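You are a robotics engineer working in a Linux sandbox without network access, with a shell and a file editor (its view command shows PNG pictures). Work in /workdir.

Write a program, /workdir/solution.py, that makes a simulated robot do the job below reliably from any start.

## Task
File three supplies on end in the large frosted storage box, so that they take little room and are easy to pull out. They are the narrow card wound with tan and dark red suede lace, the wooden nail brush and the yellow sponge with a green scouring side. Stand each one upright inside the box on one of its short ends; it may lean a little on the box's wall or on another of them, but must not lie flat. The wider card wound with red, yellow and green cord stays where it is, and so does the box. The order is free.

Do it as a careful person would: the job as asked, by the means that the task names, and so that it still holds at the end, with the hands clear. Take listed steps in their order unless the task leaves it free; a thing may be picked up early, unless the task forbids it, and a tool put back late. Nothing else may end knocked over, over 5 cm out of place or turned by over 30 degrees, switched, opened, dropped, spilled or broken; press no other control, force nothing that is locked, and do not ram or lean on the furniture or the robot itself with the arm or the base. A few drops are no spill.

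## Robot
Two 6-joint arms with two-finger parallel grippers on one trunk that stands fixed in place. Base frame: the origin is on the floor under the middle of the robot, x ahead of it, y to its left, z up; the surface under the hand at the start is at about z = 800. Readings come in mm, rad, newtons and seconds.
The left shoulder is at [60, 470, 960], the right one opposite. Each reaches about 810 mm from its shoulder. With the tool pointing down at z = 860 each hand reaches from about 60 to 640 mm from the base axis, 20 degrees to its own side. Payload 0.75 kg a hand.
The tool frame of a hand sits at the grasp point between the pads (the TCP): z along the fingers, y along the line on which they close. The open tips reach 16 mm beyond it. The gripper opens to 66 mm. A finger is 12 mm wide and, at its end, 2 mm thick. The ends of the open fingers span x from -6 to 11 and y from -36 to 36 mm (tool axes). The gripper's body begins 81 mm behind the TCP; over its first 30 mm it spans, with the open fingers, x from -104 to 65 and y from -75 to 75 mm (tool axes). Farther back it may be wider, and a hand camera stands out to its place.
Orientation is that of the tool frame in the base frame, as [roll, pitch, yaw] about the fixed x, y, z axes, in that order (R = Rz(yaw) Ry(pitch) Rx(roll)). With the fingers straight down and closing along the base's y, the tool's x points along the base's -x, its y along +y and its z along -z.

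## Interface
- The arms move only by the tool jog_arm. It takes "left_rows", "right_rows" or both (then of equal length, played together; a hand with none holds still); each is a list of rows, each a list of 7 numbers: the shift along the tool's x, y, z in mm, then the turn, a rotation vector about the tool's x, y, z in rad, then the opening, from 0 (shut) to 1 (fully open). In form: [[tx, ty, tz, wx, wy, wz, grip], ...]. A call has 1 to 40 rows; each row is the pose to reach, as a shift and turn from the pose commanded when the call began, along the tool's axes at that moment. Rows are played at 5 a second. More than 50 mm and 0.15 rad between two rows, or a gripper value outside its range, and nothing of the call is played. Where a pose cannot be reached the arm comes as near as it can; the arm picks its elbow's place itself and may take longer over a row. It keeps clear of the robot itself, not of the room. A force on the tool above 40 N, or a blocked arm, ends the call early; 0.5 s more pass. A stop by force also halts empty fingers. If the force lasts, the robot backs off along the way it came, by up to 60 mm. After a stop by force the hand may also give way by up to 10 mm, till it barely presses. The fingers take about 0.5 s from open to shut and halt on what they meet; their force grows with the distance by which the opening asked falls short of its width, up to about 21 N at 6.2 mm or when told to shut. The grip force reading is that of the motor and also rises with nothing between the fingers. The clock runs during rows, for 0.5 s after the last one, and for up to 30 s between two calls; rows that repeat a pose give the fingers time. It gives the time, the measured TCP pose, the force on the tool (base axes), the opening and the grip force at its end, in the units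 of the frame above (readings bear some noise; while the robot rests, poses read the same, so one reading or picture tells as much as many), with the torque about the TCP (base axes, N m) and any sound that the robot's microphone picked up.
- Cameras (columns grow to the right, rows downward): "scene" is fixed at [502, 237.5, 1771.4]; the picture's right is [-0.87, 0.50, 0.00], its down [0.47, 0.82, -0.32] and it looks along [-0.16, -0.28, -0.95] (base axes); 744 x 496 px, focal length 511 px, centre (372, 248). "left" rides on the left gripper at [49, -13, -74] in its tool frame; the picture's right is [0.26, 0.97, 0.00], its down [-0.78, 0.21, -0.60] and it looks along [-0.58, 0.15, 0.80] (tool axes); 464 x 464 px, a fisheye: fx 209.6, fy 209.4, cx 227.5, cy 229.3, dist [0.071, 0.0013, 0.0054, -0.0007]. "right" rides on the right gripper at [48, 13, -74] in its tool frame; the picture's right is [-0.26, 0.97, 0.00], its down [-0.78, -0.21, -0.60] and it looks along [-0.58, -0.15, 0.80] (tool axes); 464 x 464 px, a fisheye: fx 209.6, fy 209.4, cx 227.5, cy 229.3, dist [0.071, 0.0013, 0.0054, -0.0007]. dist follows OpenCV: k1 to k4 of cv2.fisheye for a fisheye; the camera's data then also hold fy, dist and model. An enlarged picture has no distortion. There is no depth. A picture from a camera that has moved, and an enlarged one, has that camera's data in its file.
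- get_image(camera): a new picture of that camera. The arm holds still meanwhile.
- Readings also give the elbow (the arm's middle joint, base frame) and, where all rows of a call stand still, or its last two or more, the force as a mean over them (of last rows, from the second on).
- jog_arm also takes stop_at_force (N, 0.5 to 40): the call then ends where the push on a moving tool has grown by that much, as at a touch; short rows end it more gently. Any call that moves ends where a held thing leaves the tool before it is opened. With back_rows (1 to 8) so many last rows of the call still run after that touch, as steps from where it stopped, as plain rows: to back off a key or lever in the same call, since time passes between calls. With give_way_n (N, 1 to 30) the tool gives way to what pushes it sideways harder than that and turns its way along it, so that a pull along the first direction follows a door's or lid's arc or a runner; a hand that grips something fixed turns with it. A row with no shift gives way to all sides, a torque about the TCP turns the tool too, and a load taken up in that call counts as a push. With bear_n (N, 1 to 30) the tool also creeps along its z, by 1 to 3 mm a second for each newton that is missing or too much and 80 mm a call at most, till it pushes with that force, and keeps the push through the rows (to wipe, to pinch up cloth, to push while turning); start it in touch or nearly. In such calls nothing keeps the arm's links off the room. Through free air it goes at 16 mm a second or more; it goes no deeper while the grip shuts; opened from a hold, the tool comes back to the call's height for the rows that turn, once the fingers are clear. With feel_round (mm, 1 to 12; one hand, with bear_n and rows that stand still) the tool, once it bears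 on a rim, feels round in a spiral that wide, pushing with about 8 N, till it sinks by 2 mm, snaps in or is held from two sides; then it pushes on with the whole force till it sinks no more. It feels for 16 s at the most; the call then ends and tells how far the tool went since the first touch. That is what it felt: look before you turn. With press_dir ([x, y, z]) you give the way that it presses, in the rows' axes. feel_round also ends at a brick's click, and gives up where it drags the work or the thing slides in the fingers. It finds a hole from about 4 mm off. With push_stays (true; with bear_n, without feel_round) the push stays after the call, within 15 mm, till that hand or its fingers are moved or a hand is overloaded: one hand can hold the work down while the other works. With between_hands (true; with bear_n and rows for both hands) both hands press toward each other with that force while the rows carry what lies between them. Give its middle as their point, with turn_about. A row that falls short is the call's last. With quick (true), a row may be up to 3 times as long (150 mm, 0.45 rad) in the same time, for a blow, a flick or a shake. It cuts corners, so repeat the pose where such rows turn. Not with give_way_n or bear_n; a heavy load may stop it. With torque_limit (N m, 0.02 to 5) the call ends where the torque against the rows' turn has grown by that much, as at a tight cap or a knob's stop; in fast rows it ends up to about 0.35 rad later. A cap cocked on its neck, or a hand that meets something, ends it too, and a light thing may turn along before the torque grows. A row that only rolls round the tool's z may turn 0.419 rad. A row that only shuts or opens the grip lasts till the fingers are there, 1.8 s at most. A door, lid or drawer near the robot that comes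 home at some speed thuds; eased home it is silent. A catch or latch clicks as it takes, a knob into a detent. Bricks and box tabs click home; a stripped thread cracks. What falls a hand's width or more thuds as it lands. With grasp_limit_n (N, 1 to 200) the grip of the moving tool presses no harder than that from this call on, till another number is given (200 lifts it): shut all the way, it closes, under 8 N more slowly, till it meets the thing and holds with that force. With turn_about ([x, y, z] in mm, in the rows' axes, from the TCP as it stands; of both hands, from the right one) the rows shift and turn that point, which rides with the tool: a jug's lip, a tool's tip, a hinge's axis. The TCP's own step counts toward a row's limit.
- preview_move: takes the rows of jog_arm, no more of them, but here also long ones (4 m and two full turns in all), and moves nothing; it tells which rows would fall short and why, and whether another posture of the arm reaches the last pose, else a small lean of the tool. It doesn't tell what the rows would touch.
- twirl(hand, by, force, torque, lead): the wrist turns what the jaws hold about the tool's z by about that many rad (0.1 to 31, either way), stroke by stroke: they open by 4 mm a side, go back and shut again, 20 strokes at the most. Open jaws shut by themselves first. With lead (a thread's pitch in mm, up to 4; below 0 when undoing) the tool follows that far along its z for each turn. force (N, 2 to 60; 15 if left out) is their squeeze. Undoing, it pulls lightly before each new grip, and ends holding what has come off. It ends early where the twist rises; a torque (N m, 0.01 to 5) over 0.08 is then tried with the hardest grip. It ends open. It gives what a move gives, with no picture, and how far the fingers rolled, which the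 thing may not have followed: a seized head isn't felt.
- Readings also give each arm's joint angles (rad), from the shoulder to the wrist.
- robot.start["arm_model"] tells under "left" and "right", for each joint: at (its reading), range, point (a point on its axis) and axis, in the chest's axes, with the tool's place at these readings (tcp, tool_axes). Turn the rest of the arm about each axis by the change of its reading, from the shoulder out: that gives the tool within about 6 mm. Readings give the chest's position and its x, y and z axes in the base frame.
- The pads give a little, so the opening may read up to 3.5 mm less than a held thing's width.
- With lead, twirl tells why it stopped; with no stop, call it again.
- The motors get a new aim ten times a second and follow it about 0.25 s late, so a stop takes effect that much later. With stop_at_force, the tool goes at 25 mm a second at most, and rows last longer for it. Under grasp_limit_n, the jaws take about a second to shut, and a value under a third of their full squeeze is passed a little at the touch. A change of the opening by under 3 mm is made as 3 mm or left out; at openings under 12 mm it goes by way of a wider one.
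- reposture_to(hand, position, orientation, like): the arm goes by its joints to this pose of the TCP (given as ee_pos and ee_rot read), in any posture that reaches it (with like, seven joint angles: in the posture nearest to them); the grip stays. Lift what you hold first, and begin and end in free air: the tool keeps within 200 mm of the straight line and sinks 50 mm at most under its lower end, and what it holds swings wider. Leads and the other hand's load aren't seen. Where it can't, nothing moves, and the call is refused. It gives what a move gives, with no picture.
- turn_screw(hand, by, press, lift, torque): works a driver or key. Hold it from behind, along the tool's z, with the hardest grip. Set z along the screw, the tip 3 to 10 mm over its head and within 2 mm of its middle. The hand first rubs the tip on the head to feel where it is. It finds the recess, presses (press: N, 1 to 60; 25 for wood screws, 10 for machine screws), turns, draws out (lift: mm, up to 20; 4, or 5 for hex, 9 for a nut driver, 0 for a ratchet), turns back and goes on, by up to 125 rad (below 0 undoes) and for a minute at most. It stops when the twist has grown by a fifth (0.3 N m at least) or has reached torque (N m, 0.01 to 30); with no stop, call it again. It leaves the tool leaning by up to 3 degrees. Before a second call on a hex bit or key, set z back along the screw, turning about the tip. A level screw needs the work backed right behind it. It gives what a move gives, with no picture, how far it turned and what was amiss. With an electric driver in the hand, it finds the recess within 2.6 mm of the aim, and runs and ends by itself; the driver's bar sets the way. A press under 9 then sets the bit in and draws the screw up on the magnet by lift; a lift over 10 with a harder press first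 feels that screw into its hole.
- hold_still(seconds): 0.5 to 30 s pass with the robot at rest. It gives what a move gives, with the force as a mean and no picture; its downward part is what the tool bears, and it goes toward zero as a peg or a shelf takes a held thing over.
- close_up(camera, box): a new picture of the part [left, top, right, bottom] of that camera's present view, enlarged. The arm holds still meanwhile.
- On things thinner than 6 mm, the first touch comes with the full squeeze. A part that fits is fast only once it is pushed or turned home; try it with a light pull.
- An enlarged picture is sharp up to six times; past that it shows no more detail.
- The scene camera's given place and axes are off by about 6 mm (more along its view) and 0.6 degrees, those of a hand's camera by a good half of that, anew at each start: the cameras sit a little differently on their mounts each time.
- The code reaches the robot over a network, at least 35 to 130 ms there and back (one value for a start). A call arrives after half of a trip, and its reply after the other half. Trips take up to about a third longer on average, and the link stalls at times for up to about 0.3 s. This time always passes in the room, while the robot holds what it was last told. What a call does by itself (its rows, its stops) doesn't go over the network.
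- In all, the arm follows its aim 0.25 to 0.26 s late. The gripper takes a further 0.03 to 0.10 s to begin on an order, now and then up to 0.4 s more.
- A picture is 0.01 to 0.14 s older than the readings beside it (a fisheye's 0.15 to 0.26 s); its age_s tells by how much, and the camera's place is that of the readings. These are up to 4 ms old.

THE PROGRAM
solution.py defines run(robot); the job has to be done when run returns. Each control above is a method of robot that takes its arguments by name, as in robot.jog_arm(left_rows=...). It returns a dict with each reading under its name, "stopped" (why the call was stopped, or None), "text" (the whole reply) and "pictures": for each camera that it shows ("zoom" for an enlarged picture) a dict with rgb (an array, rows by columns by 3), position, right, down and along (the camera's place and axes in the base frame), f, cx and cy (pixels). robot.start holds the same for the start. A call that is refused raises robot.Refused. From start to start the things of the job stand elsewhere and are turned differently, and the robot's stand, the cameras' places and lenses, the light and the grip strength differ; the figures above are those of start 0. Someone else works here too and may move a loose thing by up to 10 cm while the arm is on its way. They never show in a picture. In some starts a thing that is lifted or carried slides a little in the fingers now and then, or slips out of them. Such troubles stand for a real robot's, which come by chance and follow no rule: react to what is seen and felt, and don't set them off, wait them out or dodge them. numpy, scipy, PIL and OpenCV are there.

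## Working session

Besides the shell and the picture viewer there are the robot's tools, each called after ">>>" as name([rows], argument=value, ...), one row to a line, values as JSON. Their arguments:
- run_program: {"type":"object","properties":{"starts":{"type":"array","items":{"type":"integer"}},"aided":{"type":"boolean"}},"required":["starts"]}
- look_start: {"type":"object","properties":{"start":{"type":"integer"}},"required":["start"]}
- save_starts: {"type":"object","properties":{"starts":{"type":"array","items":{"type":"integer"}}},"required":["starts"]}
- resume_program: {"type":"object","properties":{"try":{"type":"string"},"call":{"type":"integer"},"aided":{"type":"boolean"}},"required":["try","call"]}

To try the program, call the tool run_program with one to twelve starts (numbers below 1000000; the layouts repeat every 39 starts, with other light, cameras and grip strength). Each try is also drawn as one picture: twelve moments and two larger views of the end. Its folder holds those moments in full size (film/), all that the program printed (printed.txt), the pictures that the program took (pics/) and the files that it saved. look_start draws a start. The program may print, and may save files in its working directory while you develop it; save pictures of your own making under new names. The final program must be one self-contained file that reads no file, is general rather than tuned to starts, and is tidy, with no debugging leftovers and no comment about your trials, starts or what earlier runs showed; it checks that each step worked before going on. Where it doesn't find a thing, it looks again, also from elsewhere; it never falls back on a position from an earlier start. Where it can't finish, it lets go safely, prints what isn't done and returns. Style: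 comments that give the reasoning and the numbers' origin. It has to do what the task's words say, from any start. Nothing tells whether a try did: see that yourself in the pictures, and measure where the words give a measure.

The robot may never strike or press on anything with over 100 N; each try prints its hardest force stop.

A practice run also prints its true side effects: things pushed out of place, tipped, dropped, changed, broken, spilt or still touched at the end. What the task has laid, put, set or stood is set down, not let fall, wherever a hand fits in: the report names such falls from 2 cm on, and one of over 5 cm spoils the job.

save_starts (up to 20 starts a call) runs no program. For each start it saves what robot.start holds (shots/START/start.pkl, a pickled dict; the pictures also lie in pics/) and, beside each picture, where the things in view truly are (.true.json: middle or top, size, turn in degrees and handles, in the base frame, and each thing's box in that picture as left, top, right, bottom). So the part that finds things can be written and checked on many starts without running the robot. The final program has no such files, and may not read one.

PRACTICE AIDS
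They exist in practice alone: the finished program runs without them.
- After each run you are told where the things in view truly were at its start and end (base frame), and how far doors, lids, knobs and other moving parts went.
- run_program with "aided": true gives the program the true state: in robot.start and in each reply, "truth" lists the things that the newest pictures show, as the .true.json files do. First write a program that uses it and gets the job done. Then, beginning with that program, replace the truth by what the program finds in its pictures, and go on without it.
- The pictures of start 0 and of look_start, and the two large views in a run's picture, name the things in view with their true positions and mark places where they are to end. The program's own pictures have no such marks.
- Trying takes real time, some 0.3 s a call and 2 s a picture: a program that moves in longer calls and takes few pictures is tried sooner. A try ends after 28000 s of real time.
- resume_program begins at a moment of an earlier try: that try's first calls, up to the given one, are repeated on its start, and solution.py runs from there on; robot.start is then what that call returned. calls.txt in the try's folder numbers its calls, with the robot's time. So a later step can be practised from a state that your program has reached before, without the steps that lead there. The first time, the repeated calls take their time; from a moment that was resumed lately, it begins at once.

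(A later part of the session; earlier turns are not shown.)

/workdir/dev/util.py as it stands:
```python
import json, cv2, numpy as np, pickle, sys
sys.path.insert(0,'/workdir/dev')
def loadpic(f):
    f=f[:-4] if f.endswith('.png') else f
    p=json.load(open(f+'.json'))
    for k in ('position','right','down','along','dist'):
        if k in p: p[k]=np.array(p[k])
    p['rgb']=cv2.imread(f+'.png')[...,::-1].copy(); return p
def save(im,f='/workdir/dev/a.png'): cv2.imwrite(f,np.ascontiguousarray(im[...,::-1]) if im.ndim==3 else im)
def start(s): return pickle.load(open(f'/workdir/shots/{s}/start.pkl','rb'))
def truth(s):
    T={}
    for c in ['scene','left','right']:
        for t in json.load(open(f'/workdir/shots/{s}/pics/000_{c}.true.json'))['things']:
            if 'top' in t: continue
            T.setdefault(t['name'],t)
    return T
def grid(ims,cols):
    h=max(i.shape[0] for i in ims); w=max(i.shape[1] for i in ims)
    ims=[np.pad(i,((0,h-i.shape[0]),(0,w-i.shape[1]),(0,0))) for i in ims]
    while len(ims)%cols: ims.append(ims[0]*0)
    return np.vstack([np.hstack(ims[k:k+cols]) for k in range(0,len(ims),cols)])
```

```bash
cd /workdir/dev; cat p3.py
```

```text
# ---------------------------------------------------------------- one arm

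class Hand:
    """One arm with its gripper and camera.

    Moves are planned in the joints, because that is where the friction is: a
    joint rests up to BAND short of its aim, to either side of a steady sag.
    Aiming past the goal by that much brings the tool to about a millimetre.
    """
    JOINTS = [0, 1, 3, 4, 5, 6]    # the third of the seven readings never moves
    BAND = np.array([2.5, 16, 6, 3, 3, 3]) * 1e-3    # rad, measured by reversing each joint
    SAG = np.array([0, 22, 7, 0, 0, 0]) * 1e-3       # rad, a first guess; each move corrects it

    def __init__(self, robot, side):
        self.robot, self.side = robot, side
        self.sign = 1 if side == "left" else -1
        start = robot.start
        model = start["arm_model"][side]
        chest = pose(np.transpose(start["chest axes"]), start["chest position"])
        self.zero, self.limits, points, axes = (
            np.array(model[key])[self.JOINTS] for key in ("at", "range", "point", "axis"))
        self.points, self.axes = apply(chest, points), [unit(chest[:3, :3] @ a) for a in axes]
        self.tool = chest @ frame(model["tcp"], model["tool_axes"][2], np.array(model["tool_axes"][0]))
        # The camera on the tool, as the task gives it; `calibrate` corrects it.
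        self.mount = frame((48.5, -12.9 * self.sign, -73.9), (-0.577, 0.153 * self.sign, 0.802),
                           np.array([0.256 * self.sign, 0.967, 0]))
        self.mount_support = 0.5
        self.skew = np.eye(3)    # the turn from the tool as read to the tool as it is; see `level`
        self.read(start)
        self.sag, self.aim, self.opening = self.SAG, self.q - self.SAG, 1.0

    def read(self, reply):
        self.reading = pose(Rotation.from_euler("xyz", reply[self.side + "_ee_rot"]).as_matrix(),
                            reply[self.side + "_ee_pos"])
        self.q = np.array(reply[self.side + "_joint angles"])[self.JOINTS]
        self.width = reply[self.side + "_width"]
        self.grip_force = reply[self.side + "_gripper_force"]

    def as_read(self, T):
        return pose(self.skew.T @ T[:3, :3], T[:3, 3])

    @property
    def pose(self):
        return pose(self.skew @ self.reading[:3, :3], self.reading[:3, 3])

    def level(self, seen, twist):
        """Learns that the tool, and so a thing `seen` from it, is truly turned by `twist` more.

        The readings err by degrees in turn but only by millimetres in place,
        so the correction is a turn about the TCP.  Gives the thing's pose anew.
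        """
        self.skew = rot(twist) @ self.skew
        return turn(twist, self.reading[:3, 3]) @ seen

    # -- kinematics

    def forward(self, q):
        """The tool's pose and its Jacobian, with 1 rad counted as 200 mm."""
        T, points, axes = np.eye(4), [], []
        for point, axis, angle in zip(self.points, self.axes, q - self.zero):
            points.append(apply(T, point))
            axes.append(T[:3, :3] @ axis)
            T = T @ turn(axis * angle, point)
        T = T @ self.tool
        return T, np.hstack([np.cross(axes, T[:3, 3] - np.array(points)), 200 * np.array(axes)]).T

    def inverse(self, goal, q):
        """Joint angles near q for a pose as read, and by how much they miss it."""
        for _ in range(60):
            T, J = self.forward(q)
            miss = np.r_[goal[:3, 3] - T[:3, 3], 200 * rotvec(goal @ inv(T))]
            if np.linalg.norm(miss) < 0.05:
                break
            step = np.linalg.solve(J.T @ J + 25 * np.eye(6), J.T @ miss)
            q = q + step * min(1, 0.4 / np.abs(step).max())
        return q, np.linalg.norm(miss)

    def posture(self, goal, bend=0.4):
        """The elbow-up joint angles for a pose, or None if it is out of reach.
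        An elbow bent by less than `bend` (rad), or a wrist by less than 0.35, counts as that,
        too: a straight joint magnifies every correction, and the friction in the force reading."""
        wrist = apply(goal, (0, 0, -200)) - self.points[1]    # the wrist is 200 mm behind the TCP
        heading = np.arctan2(wrist[1], wrist[0]) * self.axes[0][2]
        q, miss = self.inverse(self.as_read(goal), np.array([heading, 0.2, 1.5, 0, 1.2, 0]))
        q[5] = (q[5] + np.pi) % (2 * np.pi) - np.pi
        return q if miss < 1 and q[2] > bend and q[4] > 0.35 and (q == self.allowed(q))[:5].all() else None

    def allowed(self, q):
        # The last joint lacks 10 degrees of a full turn; a grasp can bear half of that.
        return np.clip(q, self.limits[:, 0] + 0.015, self.limits[:, 1] - 0.015)

    def leaned(self, goal):
        """The pose, with the wrist leaned toward the shoulder as little as brings it within easy reach."""
        axis = unit(np.cross(goal[:3, 3] - self.points[1], UP))
        for degrees in range(0, 50, 4):
            T = turn(axis * np.radians(degrees), goal[:3, 3]) @ goal
            if self.posture(T, 0.9) is not None:
                return T
        raise Trouble(f"it is out of the {self.side} arm's reach")

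    def easiest(self, goals, roll):
        """Of equally good poses, the one with the last joint nearest to `roll`."""
        postures = [(abs(q[5] - roll), k) for k, goal in enumerate(goals)
                    if (q := self.posture(goal)) is not None]
        if not postures:
            raise Trouble(f"it is out of the {self.side} arm's reach")
        return min(postures)[1]

    # -- moving

    def send(self, aims, **options):
        """Has the joints aim at these angles, one after the other."""
        fine = []
        for before, aim in zip([self.aim, *aims], aims):    # a row is 50 mm and 8.6 degrees at most
            size = np.divide(apart(self.forward(before)[0], self.forward(aim)[0]), (45, 7.7))
            fine.extend(np.linspace(before, aim, int(size.max()) + 2)[1:])
        for k in range(0, len(fine), 40):
            back = inv(self.forward(self.aim)[0])
            steps = [back @ self.forward(aim)[0] for aim in fine[k:k + 40]]
            rows = [[float(v) for v in (*T[:3, 3], *rotvec(T), self.opening)] for T in steps]
            reply = self.robot.jog_arm(**{self.side + "_rows": rows}, **options)
            self.read(reply)
            self.aim = fine[k:k + 40][-1]
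            # After a stop, or where it could not follow, the robot holds the arm where it is.
            if reply["stopped"] or np.abs(self.q - self.aim).max() > 0.2:
                self.aim = self.q - self.sag
            if reply["stopped"]:
                raise Trouble(reply["stopped"])

    def follow(self, path, **options):
        """Goes through these joint angles."""
        begin = last = self.q
        lag, aims = self.q - self.aim, []
        for q in map(self.allowed, path):
            moves = np.abs(q - last) > 0.0012    # less than that is noise in the readings
            lag = np.where(moves, self.sag - self.BAND * np.sign(q - last), lag)
            last = np.where(moves, q, last)
            aims.append(last - lag)
        self.send(aims + aims[-1:], **options)    # the last one twice, for the arm to catch up
        # A joint that came in from one side rests at that edge of its band,
        # which tells its sag; the others only bound it.
        path = [begin, *path]
        way, run = np.sign(path[-1] - path[-2]), path[-1] - path[max(0, len(path) - 4)]
        at_edge = (run * way > 0.006) & (np.abs(self.q - begin) > 0.003)
        lag = self.q - self.aim
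        self.sag = np.where(at_edge, lag + self.BAND * way,
                            np.clip(self.sag, lag - self.BAND, lag + self.BAND))

    def line(self, goal, step=25, **options):
        """Straight to a pose.  Rows are 25 mm and 0.09 rad at most, which
        leaves room under the row's limit for a joint to cross its band."""
        here, goal = self.reading, self.as_read(goal)
        way, twist = goal[:3, 3] - here[:3, 3], rotvec(goal @ inv(here))
        count = int(max(np.linalg.norm(way) / step, np.linalg.norm(twist) / 0.09)) + 1
        model_error = self.forward(self.q)[0] @ inv(here)
        path = [self.q]
        for share in np.arange(1, count + 1) / count:
            q, miss = self.inverse(model_error @ shift(*way * share) @ turn(twist * share, here[:3, 3]) @ here,
                                   path[-1])
            if miss > 5:
                raise Trouble(f"it is out of the {self.side} arm's reach")
            path.append(q)
        self.follow(path[1:], **options)

    def settle(self, goal, within=1.5):
        """Corrects until the TCP is that near (mm; or along each tool axis).
        A small step scatters by about a millimetre, so a few may be needed."""
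        for _ in range(6):
            if (np.abs(inv(goal) @ self.pose)[:3, 3] < within).all():
                break
            self.line(goal)

    def swing(self, goal):
        """To a far pose by the joints, so that none runs into its limit.  For free air."""
        q = self.posture(goal)
        if q is None:
            raise Trouble(f"it is out of the {self.side} arm's reach")
        fine = [self.forward(at)[0] for at in np.linspace(self.q, q, 31)]
        longest = np.max([apart(a, b) for a, b in zip(fine, fine[1:])], 0)
        self.follow(list(np.linspace(self.q, q, int(30 * max(longest / (25, 5.2))) + 2)[1:]))

    def lower(self, goal, beyond=0):
        """Down until what it holds stands, which should be at `goal`; at most `beyond` mm past that.

        The force reading is mostly friction and feigns touches.  Equal steps of
        the joints do not: in free air they come out equal, and on a touch they
        fall short.  The step that pressed is then taken back.
        """
        if self.pose[2, 3] > goal[2, 3] + 20:
            self.line(shift(z=16) @ goal, 4)    # things slide by up to 12 mm in the fingers
        short = 0
        while (height := self.pose[2, 3]) > goal[2, 3] - beyond + 1.5:
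            aim = self.aim
            self.send([aim + np.linalg.solve(self.forward(self.q)[1], (0, 0, -3, 0, 0, 0))] * 2)
            short = max(0, short + self.pose[2, 3] - height + 2.6)
            if short > 2:
                self.send([aim] * 2)
                return

    def bend(self):
        """Bends a nearly straight elbow.  There, the friction of shoulder and elbow
        turning against each other reads as 40 N and stops the arm; one by one it does not."""
        if self.q[2] < 0.9:
            more = 1.1 - self.q[2]
            for change in ((0, -0.7 * more, 0, 0, 0.7 * more, 0), (0, 0.03, more, 0, -more, 0)):
                self.follow(list(np.linspace(self.q, self.q + change, 13)[1:]))

    def rise(self, height):
        if self.reading[2, 3] < height - 5:
            self.line(self.leaned(shift(z=height - self.reading[2, 3]) @ self.pose))

    def grip(self, width, force=None):
        """Sets the opening (mm), and waits till the jaws are there or press on something."""
        self.opening = min(1.0, width / 66)
        for _ in range(5):
            self.send([self.aim] * 4, **({"grasp_limit_n": force} if force else {}))
            if abs(self.width - 66 * self.opening) < 3 or self.grip_force > 1.2:
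                break

    @property
    def holds(self):
        # Jaws that are still closing read no force.  Shut on nothing they
        # read 0.0 mm, and on the card, the thinnest thing, 0.4 mm or more.
        return self.opening == 0 and self.grip_force > 1.2 and self.width > 0.15

    # -- seeing

    def picture(self):
        return self.robot.get_image(camera=self.side)["pictures"][self.side]

    def look(self):
        return View(self.picture(), self.pose @ self.mount).without(fingers(self.width), self.pose)

    def calibrate(self):
        """The camera sits some millimetres off its given place.  Its picture of the
        open, empty fingertips against the light bench tells where it truly is."""
        if self.mount_support > 0.85 or self.width < 64:    # less support: something dark was behind them
            return

        def edges(view, T):
            lines = view.silhouette(fingertips(self.width), T, 0.8)
            ends = [apply(inv(T), points)[:, 2] > -6 for points, _ in lines]
            return [Edge(view, (points[end], ways[end]), DARK, 0.4) for (points, ways), end in zip(lines, ends)]

        tool, support = fit(View(self.picture(), self.mount), edges, np.eye(4), 3.5, 0.3, slide=16)
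        if support > self.mount_support:
            self.mount, self.mount_support = inv(tool) @ self.mount, support

    def in_fingers(self, picture, supply, held):
        """Fits a held supply anew, in the tool's frame: it may have slid down between the pads."""
        view = View(picture, self.mount).without(fingers(self.width), np.eye(4))
        down = self.pose[:3, :3].T @ DOWN * (1, 0, 1)
        return max((fit(view, supply.edges, shift(*down * slid) @ held, (3, 0.7, 3), (1.5, 5, 1.5),
                        slide=14, spin=5, pivot=np.zeros(3)) for slid in (0, 7, 14)),
                   key=lambda entry: entry[1])
```

```bash
cd /workdir/dev; cat p4.py
```

```text
# ---------------------------------------------------------------- the job

# The card goes first because its sharp outline shows how the hands truly sit;
# the brush, wood against wood, relies on that.
SUPPLIES = (Card, Sponge, Brush)
TRIES = 10       # for each supply
TRAVEL = 1045    # TCP height at which a thing hanging 105 mm below clears those in the box


def on_bench(T):
    return frame((*T[:2, 3], BENCH_Z), UP, T[:3, 0])


def in_slot(supply, lean):
    """A supply's pose in the box, its face (the card's label, the brush's back) away from the wall."""
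    distance, aside = supply.slot
    upright = frame((Box.end_wall + distance, aside, Box.floor), X, UP)
    return upright @ turned(Y, lean) @ shift(-supply.ends[0])


def without(view, box, standing, but=None):
    """The view with the supplies that stand in the box left out."""
    for supply, place in standing.items():
        if supply is not but:
            view = view.without(supply.solids, box @ place, 5)
    return view


def squared(held):
    """A thing's pose in the tool's frame once the flat pads have centred it and turned it square."""
    axis = max(held[:3, :3].T, key=lambda axis: abs(axis[1]))
    held = turn(np.cross(axis, Y) * np.sign(axis[1])) @ held
    held[1, 3] = 0
    return held


def descent(height, play):
    """Tool poses, in the grasp's frame, that lead down to it from `height` above.

    The arm strays by 2 mm, and a finger that catches the top edge of a thing
    tips it over.  With less play than that to each side, the hand is rolled
    so that one finger goes down first, well clear.  It then pushes the thing
    along, which leaves all the play to the second finger.
    """
    if play > 4:
        return [shift(z=-height), np.eye(4)]
    return [shift(y=aside, z=down) @ turn(X * np.radians(-roll), (0, -33, 16))
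            for aside, down, roll in ((-4, -height, 10), (-4, 11 - height, 10), (1, 11 - height, 10),
                                      (8, 20 - height, 8), (7, 0, 0))]


class Job:
    def __init__(self, robot):
        self.robot = robot
        self.left, self.right = Hand(robot, "left"), Hand(robot, "right")
        self.first_scene = None
        self.box = None            # as last found on the bench
        self.box_by_hand = None    # as the right hand sees it
        self.standing = {}         # supply: its pose in the box's frame
        self.link = None           # takes poses seen by the left hand to those seen by the right
        self.link_skews = None     # the hands' skews for which that holds
        self.refuge = {}           # hand: the tool pose at which it can set down what it holds

    # -- finding things

    def park(self, hand):
        """Out of the scene camera's way, beside the robot's own shoulder."""
        hand.rise(975)    # the fingertips then pass 40 mm over the tallest supply in the box
        hand.bend()
        place = frame((290, 640 * hand.sign, 1060), DOWN, np.array([-0.8, -0.6 * hand.sign, 0]))
        if apart(hand.pose, place)[0] > 30:
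            hand.swing(place)
            hand.calibrate()

    def views(self):
        """Views of the bench: the scene camera's, then the hands' own from three places."""
        self.park(self.left)
        self.park(self.right)
        scene = View(self.robot.get_image(camera="scene")["pictures"]["scene"])
        self.first_scene = self.first_scene or scene
        yield scene
        for y in (-200, 120, 360):
            yield self.view_from(290, y, 1060)

    def view_from(self, x, y, z):
        """A view by the nearer hand, with its TCP at that height and its camera above that spot."""
        hand = self.left if y > 0 else self.right
        for height in (1060, z):
            hand.swing(hand.leaned(frame((x + 48, y, height), DOWN, -X)))
        view = hand.look()
        self.park(hand)
        return view

    def enlarged(self, view, place):
        """A close-up 480 mm wide: at 0.65 mm a pixel the shapes are true to a pixel or two."""
        if view.fisheye:
            return view
        size = np.array(view.seen.shape[::-1])
        span = size * min(1, view.pixels(480, place) / size[0])
        corner = np.clip(view.project(place[:3, 3] + 20 * UP) - span / 2, 0, size - span)
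        reply = self.robot.close_up(camera="scene", box=[int(v) for v in (*corner, *(corner + span))])
        return View(reply["pictures"]["zoom"])

    def find_box(self):
        for view in self.views():
            for place in spot_box(view, 3):
                close = self.enlarged(view, place)
                box, support = fit(close, Box.edges, place, (12, 12, 2), (0.3, 0.3, 3),
                                   slide=close.pixels(13, place), spin=3)
                if support > 0.45:
                    self.box = on_bench(box @ turned(UP, 180 * (box[1, 0] < 0)))
                    return
        raise Trouble("the box is not to be seen")

    def identify(self, view, supply, place, rests, yaws):
        """The best fit of a supply lying near `place`: support, bench pose, Rest."""
        view = without(view, self.box, self.standing)
        fits = []
        for rest in rests:
            for yaw in yaws:
                found, support = fit(view, supply.edges, place @ turned(UP, yaw) @ rest.pose,
                                     (15, 15, 3), (0.5, 0.5, 10), slide=view.pixels(20, place), spin=12)
                fits.append((support * supply.agrees(view, found), on_bench(found @ inv(rest.pose)), rest))
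        return max(fits, key=lambda entry: entry[0])

    def find(self, supply):
        """Where a supply lies now: the pose of the bench under it, and its Rest."""
        any_way = (supply.rests, range(0, 360, 30))
        for view in self.views():
            clear = without(view, self.box, self.standing)
            places = spot_supply(clear, supply, 3)
            searches = [(place, supply.rests[:1], (-15, 15)) for place in places]
            # A thing that has fallen may lie any way up, and shows as a change.
            if not view.fisheye:
                places = spot_fallen(clear, self.first_scene, 3) + places
            searches += [(place, *any_way) for place in places]
            doubtful = []
            for place, rests, yaws in searches:
                support, bench, rest = self.identify(self.enlarged(view, place), supply, place, rests, yaws)
                # Other things, the cord card too, bear out half of an outline at
                # most, unless they are as small as in a hand's view from afar.
                if support > 0.58 and not view.fisheye:
                    return bench, rest
                if support > 0.35 and bench[0, 3] < self.box[0, 3] + 220:    # tall tools stand farther back
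                    doubtful.append((support, bench))
            for _ in range(2):
                if doubtful:
                    place = max(doubtful, key=lambda entry: entry[0])[1]
                    doubtful = [entry for entry in doubtful if apart(entry[1], place)[0] > 60]
                    close = self.view_from(*place[:2, 3], 950)    # the fingertips clear the box by 30 mm
                    support, bench, rest = self.identify(close, supply, place, *any_way)
                    if support > 0.55:
                        return bench, rest
        raise Trouble("it is not to be seen")

    def see(self, hand, supply, guess, move, tilt, hidden=None, around=(0,), **search):
        """Where the hand's camera puts a supply that should be near `guess`, or that far `around` it in x and y."""
        view = hand.look().without(*hidden, 6) if hidden else hand.look()
        found, support = max((fit(view, supply.edges, shift(x, y) @ guess, move, tilt, **search)
                              for x, y in product(around, around)), key=lambda entry: entry[1])
        if support < 0.55:
            raise Trouble(f"the {hand.side} hand does not see it where it should be")
        return found

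    def see_held(self, hand, supply, held):
        held, support = hand.in_fingers(hand.picture(), supply, held)
        if support < 0.45 or not hand.holds:
            raise Trouble(f"it is not in the {hand.side} fingers")
        return held

    def see_box(self, view, move, tilt, **search):
        """Corrects box_by_hand from a view of the right hand's.  What stands in
        the box hides its end wall, and so has to serve as a landmark instead."""
        box, light = self.box_by_hand, view.field(LIGHT)
        parts = [(supply, place, without(view, box, self.standing, but=supply))
                 for supply, place in self.standing.items()]
        black = light < np.percentile(light, 80) - 1.3    # the gripper has no colour to go by
        parts.append((Box, np.eye(4), without(view.masked(black), box, self.standing)))

        def edges(_, T):
            return [edge for thing, place, own in parts for edge in thing.edges(own, T @ place)]

        found, support = fit(view, edges, box, move, tilt, pivot=self.right.pose[:3, 3], **search)
        if support < 0.3:
            raise Trouble("the right hand does not see the box where it should be")
        self.box_by_hand = found
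        return found

    def locate_box(self):
        """Finds the box, and then how the right hand sees it from above."""
        right = self.right
        self.box_by_hand = None
        self.find_box()
        box = self.box
        right.swing(right.leaned(box @ frame((-40, -10, 260), DOWN, Y)))
        right.calibrate()
        self.box_by_hand = box
        seen = self.see_box(right.look(), 8, 4, slide=30, spin=8)
        self.box_by_hand = right.level(seen, rotvec(box @ inv(seen)))

    # -- picking up

    def overlap(self, points):
        """How far points come within 5 mm (the cameras' and arms' error) of the box or what stands in it."""
        points = apply(inv(self.box), points)
        return max(0, 5 + Box.depth(points).max(),
                   *(5 + supply.depth(apply(inv(place), points)).max() for supply, place in self.standing.items()))

    def grasps(self, hand, supply, bench, rest, pitches, rolls):
        """Ways to take a lying supply with the hand tipped by these angles: their cost, the
        half turn of the supply's frame (if its ends are alike), and the grasp in that frame."""
        points, ways = gripper(rest.opening), []
        for flip, pitch, roll, lift in product((turned(UP, 0), turned(UP, 180))[:1 + supply.symmetric],
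                                               pitches, rolls, (0, 5)):
            height = rest.grasp + lift + 0.06 * abs(pitch) + 0.5 * abs(roll)    # for the lowest fingertip
            grasp = frame((supply.waist, 0, height), DOWN, X) @ turned(Y, pitch) @ turned(X, roll)
            tool = bench @ flip @ grasp
            overlap = self.overlap(apply(tool, points))
            if overlap < 5 and (q := hand.posture(tool, 0.6)) is not None:
                # Best is a bent elbow, and the wrist rolled halfway to where it will hand over.
                cost = (10 * overlap + abs(pitch) + 2 * abs(roll) + 3 * lift
                        + 60 * max(0, 0.9 - q[2]) + abs(q[5] - 0.8))
                ways.append((cost, hand, flip, grasp))
        return sorted(ways, key=lambda way: way[0])

    def fetch(self, supply, bench, rest):
        """Moves a supply that lies too far off or too near a wall for a grasp fit to hand
        over.  Either hand takes it, leaning more, and lays it where the left one has it easy."""
        ways = [way for hand in (self.left, self.right)
                for way in self.grasps(hand, supply, bench, rest, range(-32, 25, 4), range(-9, 10, 3))[:1]]
        # The bench's front edge is nowhere nearer to the box's middle than half the box's width.
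        spots = sorted((spot for spot in spot_bare(next(self.views())) if spot[0, 3] > self.box[0, 3] - 50),
                       key=lambda spot: apart(spot, bench)[0])
        outline, points = apply(rest.pose, np.vstack(supply.solids)), gripper(rest.opening)
        for (_, hand, flip, grasp), spot, yaw in product(ways, spots, (0, 60, -60, 120, -120, 180)):
            place = spot @ pose(bench[:3, :3], 0) @ turned(UP, yaw)
            tool = place @ flip @ grasp
            if (not self.overlap(np.vstack([apply(place, outline), apply(tool, points)]))
                    and hand.posture(tool, 0.7) is not None
                    and any(way[0] < 5 for way in self.grasps(self.left, supply, place, rest, [0], [0]))):
                self.pick(supply, bench, rest, hand, flip, grasp)
                # The hand found it that far from where the scene camera put it, and so it is with the spot.
                self.refuge[hand] = shift(*(self.refuge[hand] - bench @ flip @ grasp)[:3, 3]) @ tool
                self.set_down(hand)
                self.withdraw(hand)
                self.box_by_hand = None    # the hand has been levelled anew
                return
        raise Trouble("neither hand can get at it where it lies")

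    def pick(self, supply, bench, rest, hand, flip, grasp):
        """Takes a lying supply from above; gives its pose in the tool's frame."""
        bench, lying = bench @ flip, flip @ rest.pose @ flip
        clear = (rest.height + 5 - grasp[2, 3]) / -grasp[2, 2] + 16    # tips just over its top

        def look(move, tilt, **search):
            """It lies level, so a tilt that the camera sees in it is the hand's own."""
            tilt = tilt if supply.shows_tilt else 0.5
            seen = self.see(hand, supply, bench @ lying, move, (tilt, tilt, 4),
                            pivot=hand.pose[:3, 3], **search) @ inv(lying)
            return hand.level(seen, np.cross(seen[:3, 2], UP))

        hand.swing(hand.leaned(shift(z=TRAVEL - 30 - BENCH_Z - grasp[2, 3]) @ bench @ grasp))
        hand.line(hand.leaned(shift(z=clear + 60) @ bench @ grasp))
        hand.calibrate()
        bench = look(8, 4, around=(-30, 0, 30), slide=26, spin=10)    # the scene camera errs by up to 30 mm
        hand.grip(rest.opening)
        way = descent(clear, hand.width - rest.width)
        for _ in range(6):
            hand.line(bench @ grasp @ way[0], 10)
            hand.settle(bench @ grasp @ way[0], (3, 1.5, 2))
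            bench = look(4, 2, slide=14, spin=4)
            off = inv(bench @ grasp @ way[0]) @ hand.pose
            if (np.abs([*off[:3, 3], *np.degrees(rotvec(off))]) < (5, 1.8, 2.5, 2.5, 2.5, 8)).all():
                for step in way[1:]:
                    # A small tilt is left as it is, for the wrist strays when it reverses.
                    goal = bench @ grasp @ step @ turn(rotvec(off) * (1, 1, 0))
                    hand.line(goal, 3)
                if hand.pose[2, 3] > goal[2, 3] + 2:
                    hand.line(goal)
                if hand.pose[2, 3] < goal[2, 3] + 6:
                    break
        else:
            raise Trouble("the fingers do not get down beside it")
        held = squared(inv(hand.pose) @ bench @ lying)
        self.refuge[hand] = hand.pose
        hand.grip(0, supply.squeeze)
        if not 0.7 * rest.width < hand.width < rest.width + 4:
            raise Trouble("the fingers did not close on its sides")
        hand.line(shift(z=50) @ hand.pose, 10)
        return self.see_held(hand, supply, held)

    # -- handing over

    def hand_over(self, supply, held):
        """Passes a supply from left to right; gives its pose in the right tool's frame."""
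        left, right = self.left, self.right
        # Both tools point 45 degrees down at each other, where both arms reach
        # well.  The left one makes up for any slant of the thing in its fingers.
        offer = shift(380, 100, 960) @ turned(UP, -8) @ frame((0, 0, 0), (0, -1, -1), UP) @ turn(Y * held[2, 0])
        left.rise(TRAVEL - 60)
        if self.link is not None:
            left.skew, right.skew = self.link_skews
        left.swing(offer)
        left.settle(offer, 3)
        held = self.see_held(left, supply, held)
        seen = left.pose @ held

        short = supply.ends[1] + 16 + 20    # the fingertips wait 20 mm short of its top end
        if self.link is None:
            # Raised by 45 mm, the right camera sees the same face as the left one,
            # from 35 degrees above it and against the bench.
            lookout = frame((short, 0, 0), -X, -held[2, :3]) @ shift(45)
            thing = seen
            right.swing(thing @ shift(40) @ lookout)
            for move, tilt, slide in ((8, 3, 24), (3, 2, 8)):
                right.line(thing @ lookout, 10)
                thing = self.see(right, supply, thing, move, tilt, (fingers(left.width), thing @ inv(held)),
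                                 slide=slide, spin=2 * tilt)
            self.link, self.link_skews = thing @ inv(seen), (left.skew, right.skew)
        thing = self.link @ seen
        sides = (Y, -Y) if supply.across is UP else (UP,)    # where its camera goes; not on the bristles' side
        grasps = [frame(supply.pinch, -X, side) for side in sides]
        grasp = grasps[right.easiest([thing @ grasp for grasp in grasps], 0.7)]
        right.swing(thing @ shift(short + 20 - supply.pinch[0]) @ grasp)
        right.line(thing @ shift(short - supply.pinch[0]) @ grasp, 10)
        right.line(thing @ grasp, 8)
        right.settle(thing @ grasp, 2)
        right.grip(0, supply.squeeze)
        if not (right.holds and supply.pinched[0] <= right.width <= supply.pinched[1]):
            raise Trouble("the right fingers missed it")

        left.grip(66)
        self.refuge[right] = self.box_by_hand @ frame((0, 0, supply.pinch[0] - supply.ends[0]), DOWN, Y)
        left.line(left.pose @ shift(z=-30), 6)
        view = left.look().without(fingers(right.width), inv(self.link) @ right.pose, 6)
        now, support = fit(view, supply.edges, seen, 4, 2, slide=14, spin=4)
        seen = now if support > 0.5 else seen
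        left.line(shift(y=110, z=70) @ left.pose)
        held = squared(inv(right.pose) @ self.link @ seen)
        right.line(shift(y=-40, z=TRAVEL - right.pose[2, 3]) @ right.pose)
        return held

    # -- standing it up

    def stand(self, supply, held):
        """Stands what the right hand holds in its slot; gives the pose it should have there."""
        right = self.right
        # The card and the sponge may face either way, which spares the wrist.
        rolls = [turned(X, roll) for roll in ((0, 180) if supply.across is UP else (0,))]
        places = [in_slot(supply, supply.leans[0]) @ roll for roll in rolls]
        way = right.easiest([self.box_by_hand @ place @ inv(held) for place in places], 0.5)

        def goal(height):
            return shift(z=height) @ self.box_by_hand @ places[way] @ inv(held)

        def look(move, tilt, **search):
            """Corrects the box's pose, and gives the supply's in the fingers: it may have slid."""
            view = right.look()
            slid, support = right.in_fingers(view.picture, supply, held)
            now = slid if support > 0.6 and supply is not Card else held    # that one is seen edge-on
            self.see_box(view.without(supply.solids, right.pose @ now, 8), move, tilt, **search)
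            return now

        right.swing(goal(140))
        held = look(8, 1.5, slide=24, spin=3)
        right.line(goal(140))
        right.line(goal(40), 15)
        held = look(3, 0.7, slide=8)
        right.line(goal(30), 5)
        right.settle(goal(30), (2, 1.2, 4) if supply.across is UP else (1.2, 2, 4))
        right.lower(goal(0), 5)    # the camera tells the floor's height to about 4 mm
        right.grip(supply.release)
        right.line(shift(z=42) @ right.pose, 4)
        return in_slot(supply, supply.leans[1]) @ rolls[way]

    def inspect(self, placed):
        """Looks at the slots from their open side, and keeps as standing only what is seen to."""
        right = self.right
        right.rise(TRAVEL)
        right.grip(66)
        expected, confirmed = {**self.standing, **placed}, {}
        for lookout in ((-10, 0, 245), (-50, 25, 225)):
            right.swing(right.leaned(self.box_by_hand @ frame(lookout, DOWN, X)))
            view = right.look()
            with suppress(Trouble):    # the things are then sought by the box's last place
                self.see_box(view, 8, 1.5, slide=24, spin=3)
            box = self.box_by_hand
            for supply, place in expected.items():
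                found, support = fit(without(view, box, expected, but=supply), supply.edges, box @ place,
                                     (5, 5, 2), 4, slide=12, spin=6,
                                     pivot=apply(box @ place, (supply.ends[0], 0, 0)))
                if support > 0.55 and found[2, 0] > np.cos(np.radians(22)):
                    confirmed[supply] = inv(box) @ found
            if len(confirmed) == len(expected):
                break
        self.standing = confirmed
        if fallen := [supply.name for supply in expected if supply not in confirmed]:
            raise Trouble(f"the {' and the '.join(fallen)} did not stay standing")

    # -- the whole job

    def withdraw(self, hand):
        hand.grip(hand.width * 1.5 + 13)    # a squeezed sponge swells again
        hand.line(hand.pose @ shift(z=-40), 10)
        hand.rise(975)
        hand.grip(66)

    def set_down(self, hand):
        refuge = self.refuge[hand]
        if apart(hand.pose, refuge)[0] > 70:
            hand.rise(TRAVEL)
            hand.swing(hand.leaned(shift(z=TRAVEL - refuge[2, 3]) @ refuge))
            hand.line(shift(z=30) @ refuge, 15)
        hand.lower(refuge)

    def let_go(self):
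        """After a failed step, leaves both hands open and clear, with nothing let fall.
        What both hold stays with the left, which can put it back where it lay."""
        for hand in (self.left, self.right):
            with suppress(Trouble, self.robot.Refused):
                hand.grip(66 * hand.opening)    # after a stop, this tells anew whether it holds
        order = [self.right, self.left] if self.left.holds else [self.left, self.right]
        for hand in order:
            steps = [self.withdraw, self.park]
            if hand is order[1] and hand.holds:
                steps.insert(0, self.set_down)
            for step in steps:
                with suppress(Trouble, self.robot.Refused):
                    step(hand)

    def file(self, supply):
        if self.box_by_hand is None:
            self.locate_box()
        bench, rest = self.find(supply)
        # Tipped any more over the top end, the left hand would be in the right one's way.
        ways = self.grasps(self.left, supply, bench, rest, range(-12, 21, 4), range(-6, 7, 3))
        if not ways:
            return self.fetch(supply, bench, rest)
        held = self.hand_over(supply, self.pick(supply, bench, rest, *ways[0][1:]))
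        try:
            place = self.stand(supply, held)
        except Trouble as why:
            self.right.grip(66 * self.right.opening)
            if not self.right.holds:
                raise
            print(f"{supply.name}: {why}; measuring the box again")
            self.right.rise(TRAVEL)
            self.locate_box()
            place = self.stand(supply, held)
        self.inspect({supply: place})

    def work(self):
        tries = dict.fromkeys(SUPPLIES, 0)
        while waiting := [supply for supply in SUPPLIES if supply not in self.standing and tries[supply] < TRIES]:
            # After every two tries the others get their turn, for they may be in its way.
            supply = min(waiting, key=lambda supply: tries[supply] // 2)
            tries[supply] += 1
            try:
                self.file(supply)
            except (Trouble, self.robot.Refused) as why:
                print(f"{supply.name}: {why}")
                self.let_go()
                self.box_by_hand = None
        for supply in SUPPLIES:
            print(f"{supply.name}: {'stands in the box' if supply in self.standing else 'NOT DONE'}")


def run(robot):
    Job(robot).work()
```

```bash
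cd /workdir/dev; cat dbg.py; cat e10.py; cat sm.py; cat ov.py; ls ../runs | tail -30
```

```text
# ======================= dev only
import pickle, sys, traceback, time
np.set_printoptions(suppress=True, linewidth=200)
_N = [0]; _CALLS = [0]; _TRUTH = {}; _JOB = []; _LAST = {}
def _tr():
    out = []
    for k, t in _TRUTH.items():
        if k == 'sponge':
            c = np.array(t['corners']); out.append(f"S{[int(v) for v in t['centre']]} top{t['top_z']:.0f}")
        else: out.append(f"{k[0].upper() if k[0]!='s' else 'C'}{[int(v) for v in t['centre']]} y{t['yaw']:.0f} t{t['tilt']}")
    _TRUTH.clear()
    return ' '.join(out).replace(', ', ',')
class _Robot:
    def __init__(s, r): s._r = r; s.start = r.start; s.Refused = r.Refused
    def __getattr__(s, k):
        def call(**kw):
            r = getattr(s._r, k)(**kw); _CALLS[0] += 1
            if k in ('get_image', 'close_up'):
                _TRUTH.clear()
                for t in r.get('truth') or []:
                    if t['name'] in ('sponge', 'nail brush', 'suede lace card', 'frosted storage box') and 'centre' in t: _TRUTH[t['name']] = t
            elif r.get('stopped') and 'as much as was asked' not in r['stopped']: print(f'      [{_CALLS[0]}] STOP', r['stopped'][:90], '<'.join(f.name for f in traceback.extract_stack()[::-1][2:9] if f.name not in ('wrapped', 'send', 'follow')))
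            if r.get('stopped') and 'force' in r['stopped']:
                side = 'left' if 'left_rows' in kw else 'right'
                print('        rows', np.round(kw[side + '_rows'][:9], 2).tolist(), 'before', _LAST[side + '_ee_pos'], _LAST[side + '_joint angles'], _LAST[side + '_force'], 'after', r[side + '_ee_pos'], r[side + '_joint angles'], r[side + '_force'])
            if k == 'jog_arm': _LAST.update(r)
            if k == 'jog_arm':
                for line in r['text'].split('\n'):
                    if any(w in line for w in ('sound', 'thud', 'heard', 'short')): print(f'      [{_CALLS[0]}]', line[:160])
            return r
        return call
_fit = fit
def fit(view, edges, guess, move, tilt, **kw):
    T, sc = _fit(view, edges, guess, move, tilt, **kw)
    f = sys._getframe(1); names = []
    while f and len(names) < 2:
        if f.f_code.co_name not in ('see', 'look', 'see_box', 'wrapped'): names.append(f.f_code.co_name)
        f = f.f_back
    who = getattr(edges, '__self__', None); who = who.__name__ if who else 'tips' if names[0] == 'calibrate' else 'Box'
    if names[0] in ('identify', '<genexpr>'): return T, sc
    _N[0] += 1
    pickle.dump(dict(pic=view.picture, camera=view.camera, seen=view.seen, who=who, guess=guess, T=T, sc=sc, args=(move, tilt), kw=kw, truth=dict(_TRUTH),
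                     hands={h.side: (h.pose, h.width, h.mount) for h in (_JOB[0].left, _JOB[0].right)}), open(f'v{_N[0]:03d}_{names[0]}_{who}.pkl', 'wb'))
    print(f'   {_N[0]:2d} [{_CALLS[0]}] {names[0]} {who} {sc:.2f}', (T[:3, 3] - guess[:3, 3]).round(1), np.degrees(rotvec(T @ inv(guess))).round(1), _tr() if names[0] in ('inspect',) and _TRUTH else '')
    return T, sc
def _wrap(cls, name, after):
    old = getattr(cls, name)
    def wrapped(self, *a, **k):
        r = old(self, *a, **k); after(self, r, *a, **k); return r
    setattr(cls, name, wrapped)
def _ident(s, r, view, supply, place, rests, yaws):
    _N[0] += 1
    pickle.dump(dict(pic=view.picture, camera=view.camera, seen=view.seen, who=supply.__name__, guess=place, T=r[1] @ r[2].pose, sc=r[0], truth=dict(_TRUTH)), open(f'v{_N[0]:03d}_identify_{supply.__name__}.pkl', 'wb'))
    print(f'   {_N[0]:2d} identify {supply.__name__} {r[0]:.2f} rest {supply.rests.index(r[2])}', r[1][:3, 3].round(), round(np.degrees(rotvec(r[1])[2])))
_wrap(Job, 'identify', _ident)
_wrap(Job, 'find_box', lambda s, r: pickle.dump(s.first_scene.picture, open('scene.pkl', 'wb')))
_wrap(Hand, 'grip', lambda s, r, w, force=None: w == 0 and print(f'      [{_CALLS[0]}] {s.side} shut', s.width, s.grip_force))
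_settle = Hand.settle
def settle(s, goal, within=1.5):
    n = _CALLS[0]; _settle(s, goal, within); print('      settle', _CALLS[0] - n, (inv(goal) @ s.pose)[:3, 3].round(1))
Hand.settle = settle
def _held(tag):
    def f(s, r, *a):
        print(f'  {tag} -> ', r[:3, 3].round(1), 'axis', r[:3, 0].round(3), r[:3, 2].round(3))
    return f
_wrap(Job, 'pick', _held('picked')); _wrap(Job, 'hand_over', _held('handed'))
_line = Hand.line; _send = Hand.send; _STEPS = []
def line(s, goal, step=25, **o):
    _line(s, goal, step, **o)
    if step == 3: print(f'      [{_CALLS[0]}] down', (inv(goal) @ s.pose)[:3, 3].round(1))
Hand.line = line
def send(s, aims, **o):
    z = s.pose[2, 3]; _send(s, aims, **o)
    if sys._getframe(1).f_code.co_name == 'lower': _STEPS.append(round(float(z - s.pose[2, 3]), 1))
Hand.send = send
def _low(s, r, goal, beyond=0):
    s.picture(); print('      lower', _STEPS, (s.pose[:3, 3] - goal[:3, 3]).round(1), _tr()); _STEPS.clear()
_wrap(Hand, 'lower', _low)
_inf = Hand.in_fingers
def in_fingers(s, picture, supply, held):
    T, sc = _inf(s, picture, supply, held); _N[0] += 1
    name = 'held' + s.side[0]
    pickle.dump(dict(pic=picture, camera=s.mount, seen=View(picture, s.mount).without(fingers(s.width), np.eye(4)).seen, who=supply.__name__, guess=held, T=T, sc=sc, truth=dict(_TRUTH),
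                     hands={h.side: (h.pose, h.width, h.mount) for h in (_JOB[0].left, _JOB[0].right)}), open(f'v{_N[0]:03d}_{name}_{supply.__name__}.pkl', 'wb'))
    print(f'   {_N[0]:2d} [{_CALLS[0]}] {s.side[0]}hld {supply.__name__} {sc:.2f}', (T[:3, 3] - held[:3, 3]).round(1), np.degrees(rotvec(T @ inv(held))).round(1))
    return T, sc
Hand.in_fingers = in_fingers
_see = Job.see
def see(s, hand, supply, guess, move, tilt, hidden=None, around=(0,), **search):
    global fit
    keep, got = fit, []
    def spy(view, edges, g, *a, **k):
        r = _fit(view, edges, g, *a, **k); got.append((r[1], r[0], view)); return r
    fit = spy
    try: return _see(s, hand, supply, guess, move, tilt, hidden, around, **search)
    finally:
        fit = keep; sc, T, view = max(got, key=lambda e: e[0]); _N[0] += 1
        name = 'hand_over' if hidden else 'pick'
        pickle.dump(dict(pic=view.picture, camera=view.camera, seen=view.seen, who=supply.__name__, guess=guess, T=T, sc=sc, args=(move, tilt), kw=search, truth=dict(_TRUTH),
                     hands={h.side: (h.pose, h.width, h.mount) for h in (s.left, s.right)}), open(f'v{_N[0]:03d}_{name}_{supply.__name__}.pkl', 'wb'))
        print(f'   {_N[0]:2d} [{_CALLS[0]}] {name} {supply.__name__} {sc:.2f}', (T[:3, 3] - guess[:3, 3]).round(1), np.degrees(rotvec(T @ inv(guess))).round(1), sorted(round(g[0], 2) for g in got) if len(got) > 1 else '')
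Job.see = see
def run(robot):
    sys.stdout = open('out.txt', 'w', buffering=1)
    job = Job(_Robot(robot)); _JOB.append(job)
    try: job.work()
    except Exception: traceback.print_exc(file=sys.stdout)
    print('END', [s.__name__ for s in job.standing])

_ho = Job.hand_over; _DROPPED = collections.Counter() if (collections := __import__('collections')) else 0
def hand_over(s, supply, held):
    if _DROPPED[supply] < (2 if supply is Brush else 1):
        _DROPPED[supply] += 1; left = s.left
        rng = np.random.default_rng(int(s.robot.start['left_ee_pos'][0] * 10) + sum(_DROPPED.values()))
        here = left.pose
        left.line(shift(z=40) @ here)
        for _ in range(200):
            goal = shift(s.box[0, 3] + 20, rng.uniform(200, 330), 900) @ turned(UP, rng.uniform(0, 360)) @ frame((0, 0, 0), DOWN, X) @ turned(X, rng.choice([-1, 1]) * rng.uniform(40, 70))
            if supply is not Brush: goal[:2, 3] = here[:2, 3] * .6 + .4 * np.array([s.box[0, 3] + 20, here[1, 3]])
            if left.posture(goal, 0.9) is not None and left.posture(goal, 0.9)[4] > .7 and abs(left.posture(goal, 0.9)[3]) < 1.4: break
        try: left.rise(980); left.swing(shift(z=80) @ goal); left.line(goal)
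        except Trouble as why: print('inject', why)
        left.grip(66); left.line(shift(z=90) @ left.pose); left.picture(); print('DROP', _tr())
        raise Trouble('injected drop')
    return _ho(s, supply, held)
Job.hand_over = hand_over
import sys,glob,re,pickle,collections
import numpy as np
for d in sorted(glob.glob(f'/workdir/runs/{sys.argv[1]}*'),key=lambda d:(d.split('/')[-1][:3],int(d.split('start')[1]))):
    L=open(d+'/out.txt').read().split('\n'); low=collections.defaultdict(list); print('==',d.split('/')[-1])
    for l in L:
        m=re.match(r'\s+(\d+) (?:\[\d+\] )?(\w+) (\w+) (\d\.\d\d)',l)
        if m: low[m[2][:4]+m[3][0:2]].append(float(m[4]))
        elif l and not l.startswith(" ") and "stands in the box" not in l or 'STOP' in l or 'thud' in l or 'sound' in l or 'File' in l: print('  ',l[:230])
    print('   min',' '.join(f'{k}:{min(v):.2f}'[:].replace('0.','.')+(f'x{len(v)}' if k[:4] in('pick','iden') else '') for k,v in low.items()))
    t=[l for l in L if 'inspect Box' in l]
    if t: print('  ',t[-1][t[-1].rfind('] C[')+2:])
from util import *
import glob,os
exec(open('/workdir/dev/final.py').read())
def load(f):
    e=pickle.load(open(f,'rb')); v=View(e['pic'],e['camera']); v.seen=e['seen']; return e,v
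def draw(v,edges,T,im,k,col=(255,0,255)):
    for c in edges(v,T):
        if len(c.points):
            uv=v.project(c.points)
            for (a,b),ok in zip(uv,sample(v.seen,uv)): cv2.circle(im,(int(round((a+.5)*k-.5)),int(round((b+.5)*k-.5))),1,col if ok else (0,255,255),-1)
def over(f,size,T=None):
    e,v=load(f); T=e['T'] if T is None else T; k=2
    im=cv2.resize(v.picture['rgb'],None,fx=k,fy=k,interpolation=cv2.INTER_CUBIC)
    if e['who']!='tips':
        S=globals()[e['who']]; draw(v,S.edges,T,im,k); uv=np.vstack([v.project(c.points) for c in S.edges(v,T)])*k
        uv=np.clip(uv,0,im.shape[1::-1]); c=(uv.max(0)+uv.min(0))/2; h=max((uv.max(0)-uv.min(0)).max()*0.62,size/2)
        im=cv2.getRectSubPix(im,(int(2*h),)*2,tuple(map(float,c)))
    im=cv2.resize(im,(size,size),interpolation=cv2.INTER_AREA); cv2.putText(im,f.split('/')[-2].split('start')[1]+' '+os.path.basename(f)[1:-4]+f" {e['sc']:.2f}",(4,16),0,0.5,(0,0,255),2); return im
if __name__=='__main__':
    cols=int(sys.argv[2]); size=int(sys.argv[3])
    save(grid([over(f,size) for run in sorted(glob.glob(f'/workdir/runs/{sys.argv[1]}*')) for a in sys.argv[4:] for f in sorted(glob.glob(f'{run}/v{int(a):03d}_*.pkl' if a.isdigit() else f'{run}/v*_{a}*.pkl'))],cols))
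027_start21
027_start22
027_start23
027_start25
027_start26
027_start27
027_start28
027_start29
027_start31
027_start34
028_start25
028_start31
029_start30
029_start32
029_start33
029_start35
029_start36
029_start38
029_start43
029_start44
029_start51
030_start45
030_start46
030_start47
030_start48
031_start45
032_start45
032_start46
032_start47
032_start48
```

```bash
cd /workdir/runs; grep -n "" 032_start47/out.txt | sed -n 1,75p | cut -c1-200
```

```text
1:    1 [2] calibrate tips 0.92 [ 3.5  3.8 -2.8] [-0.2 -0.   0.2] 
2:    2 [6] calibrate tips 0.97 [-3.6  0.2  2.8] [-0.  -0.1  0. ] 
3:    3 [8] find_box Box 0.94 [1.  1.5 6.7] [ 0.2 -0.8 -0.3] 
4:    4 [10] locate_box Box 0.76 [-19.1   7.4  -0.7] [ 3.   0.1 -1.2] 
5:    5 identify Card 0.82 rest 0 [321.  96. 800.] -87
6:    6 [16] pick Card 0.79 [-12.7 -12.5  -5.1] [-1.6 -2.2  0.9] [0.06, 0.12, 0.13, 0.23, 0.23, 0.77, 0.78, 0.78, 0.79]
7:      settle 1 [0.1 0.1 0.6]
8:    7 [20] pick Card 0.78 [ 1.5 -2.2  1.9] [ 0.7  1.4 -0.9] 
9:      settle 1 [-0.8 -0.4  0.6]
10:    8 [23] pick Card 0.76 [-0.1 -0.   0.4] [ 0.1  0.4 -0.1] 
11:      [24] down [ 1.3 -1.9 -1. ]
12:      [25] left shut 59.2 10.0
13:    9 [27] lhld Card 0.75 [ 0.4  0.8 -2.5] [ 0.5 -1.   0.3]
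14:  picked ->  [17.   0.8  8.5] axis [0.997 0.005 0.083] [ 0.083  0.01  -0.997]
15:DROP C[396,116,804] y30 t169 N[302,233,817] y-168 t0 S[352,324,816] top832 F[332,-171,852] y77 t0
16:suede lace card: injected drop
17:   10 [48] find_box Box 0.95 [1.  1.6 6.8] [ 0.2 -0.8 -0.2] 
18:   11 [50] locate_box Box 0.77 [-19.4  -5.7  -2.4] [ 0.   0.1 -0.1] 
19:   12 identify Card 0.39 rest 0 [407. 124. 800.] -48
20:   13 identify Card 0.38 rest 0 [403.  91. 800.] 39
21:   14 identify Card 0.38 rest 0 [435. 122. 800.] -140
22:   15 identify Card 0.82 rest 1 [411. 127. 800.] -63
23:   16 [59] pick Card 0.86 [-14.3 -12.6  -4.8] [-1.7 -0.4  0.4] [0.09, 0.14, 0.15, 0.25, 0.27, 0.85, 0.86, 0.86, 0.86]
24:      settle 0 [-0.1 -0.3 -0.7]
25:   17 [62] pick Card 0.81 [-0.7 -3.   1.1] [ 1.2  0.  -0.2] 
26:      settle 0 [-1.2  1.   1.8]
27:   18 [64] pick Card 0.81 [0.2 0.  0.3] [ 0.2 -0.3 -0.1] 
28:      [65] down [ 0.5 -0.2 -0.3]
29:      [66] left shut 59.3 10.2
30:   19 [68] lhld Card 0.78 [ 0.1 -0.4  0.3] [-0.5 -0.5 -0.5]
31:  picked ->  [17.6 -0.4 10.5] axis [ 0.997 -0.009  0.077] [-0.077  0.009  0.997]
32:      settle 0 [ 0.4 -0.7 -0.8]
33:   20 [71] lhld Card 0.66 [-0.  -0.  -0.3] [-0.5 -0.2  0.1]
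34:   21 [74] hand_over Card 0.87 [4.1 3.6 4.5] [ 0.8 -2.4 -1. ] 
35:   22 [76] hand_over Card 0.89 [-0.1 -0.1 -0.2] [ 0.2 -0.  -0.1] 
36:      settle 0 [0.6 0.3 0.7]
37:      [80] right shut 0.7 26.6
38:   23 [83] hand_over Card 0.70 [0.9 4.5 2.4] [ 1.  -1.4  1.2] 
39:  handed ->  [-0.4  0.  48.3] axis [ 0.001 -0.    -1.   ] [-0. -1.  0.]
40:   24 [87] rhld Card 0.77 [-2.1  0.4  6.7] [-0.6 -5.9  0.4]
41:   25 [87] stand Box 0.73 [3.9 0.3 2.4] [ 0.4 -1.  -0.4] 
42:   26 [90] rhld Card 0.76 [-1.4  0.6  1. ] [-0.2 -5.7  1.3]
43:   27 [90] stand Box 0.63 [ 3.9 -1.2  0.2] [-0.2 -0.1 -0.7] 
44:      settle 1 [ 1.7 -0.8  0.2]
45:      lower [2.6, 3.3, 2.6, 3.4, 2.5, 3.1, 1.6, 0.3, 0.1] [ 2.2  2.5 -2.3] C[344,-314,860] y-13 t102 N[302,233,817] y-168 t0 S[352,324,816] top832 F[332,-171,852] y77 t0
46:   28 [109] inspect Box 0.74 [-9.3 -1.8 -2.3] [-1.   1.2  0.9] C[338,-324,854] y-15 t113 N[302,233,817] y-168 t0 S[352,324,816] top832 F[332,-171,852] y77 t0
47:   29 [109] inspect Card 0.91 [ 2.7 -1.6 -1.9] [ 2.9 -6.2 -0.2] 
48:   30 identify Sponge 0.85 rest 0 [361. 333. 800.] 86
49:   31 [116] pick Sponge 1.00 [-8.2 -8.4 -0.5] [ 0.3 -2.3 -0.5] [0.06, 0.22, 0.26, 0.37, 0.42, 0.49, 1.0, 1.0, 1.0]
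50:      settle 1 [ 1.  -0.1  0.6]
51:   32 [120] pick Sponge 1.00 [ 2.3 -0.7  0. ] [0.7 0.9 0. ] 
52:      settle 0 [-0.4  0.  -0. ]
53:   33 [122] pick Sponge 1.00 [-0.6  0.1 -0.9] [ 1.   2.1 -0.1] 
54:      [123] down [ 0.8 -1.7 -1.1]
55:      [124] down [-0.3  0.6 -0.7]
56:      [125] down [ 0.5 -0.9 -2.4]
57:      [126] down [0.6 0.4 0.8]
58:      [127] left shut 56.3 3.2
59:   34 [129] lhld Sponge 0.84 [ 1.9  0.2 -1.4] [-0.3  0.6 -1.9]
60:  picked ->  [13.3  0.2  3. ] axis [ 0.999 -0.033  0.005] [ 0.005 -0.006 -1.   ]
61:DROP C[338,-324,854] y-15 t113 N[302,233,817] y-168 t0 S[365,359,963] top1017
62:sponge: injected drop
63:      [142] heard: thud
64:      [143] heard: thud
65:   35 [148] find_box Box 0.91 [1.1 1.6 6.7] [ 0.2 -0.8 -0.2] 
66:   36 [150] locate_box Box 0.77 [-19.1  -6.3  -2.6] [ 0.4 -0.1 -0.1] 
67:   37 identify Sponge 0.37 rest 0 [632.  74. 800.] 17
68:   38 identify Sponge 0.38 rest 0 [647.  79. 800.] 18
69:   39 identify Sponge 0.23 rest 0 [ 232. -502.  800.] 90
70:   40 identify Sponge 0.08 rest 1 [ 364. -276.  800.] 76
71:   41 identify Sponge 0.27 rest 1 [ 215. -439.  800.] 90
72:   42 identify Sponge 0.40 rest 0 [648.  79. 800.] 18
73:   43 identify Sponge 0.39 rest 1 [632.  62. 800.] 18
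74:   44 identify Sponge 0.38 rest 0 [648.  79. 800.] 18
75:   45 identify Sponge 0.45 rest 1 [ 216. -502.  800.] 90
```

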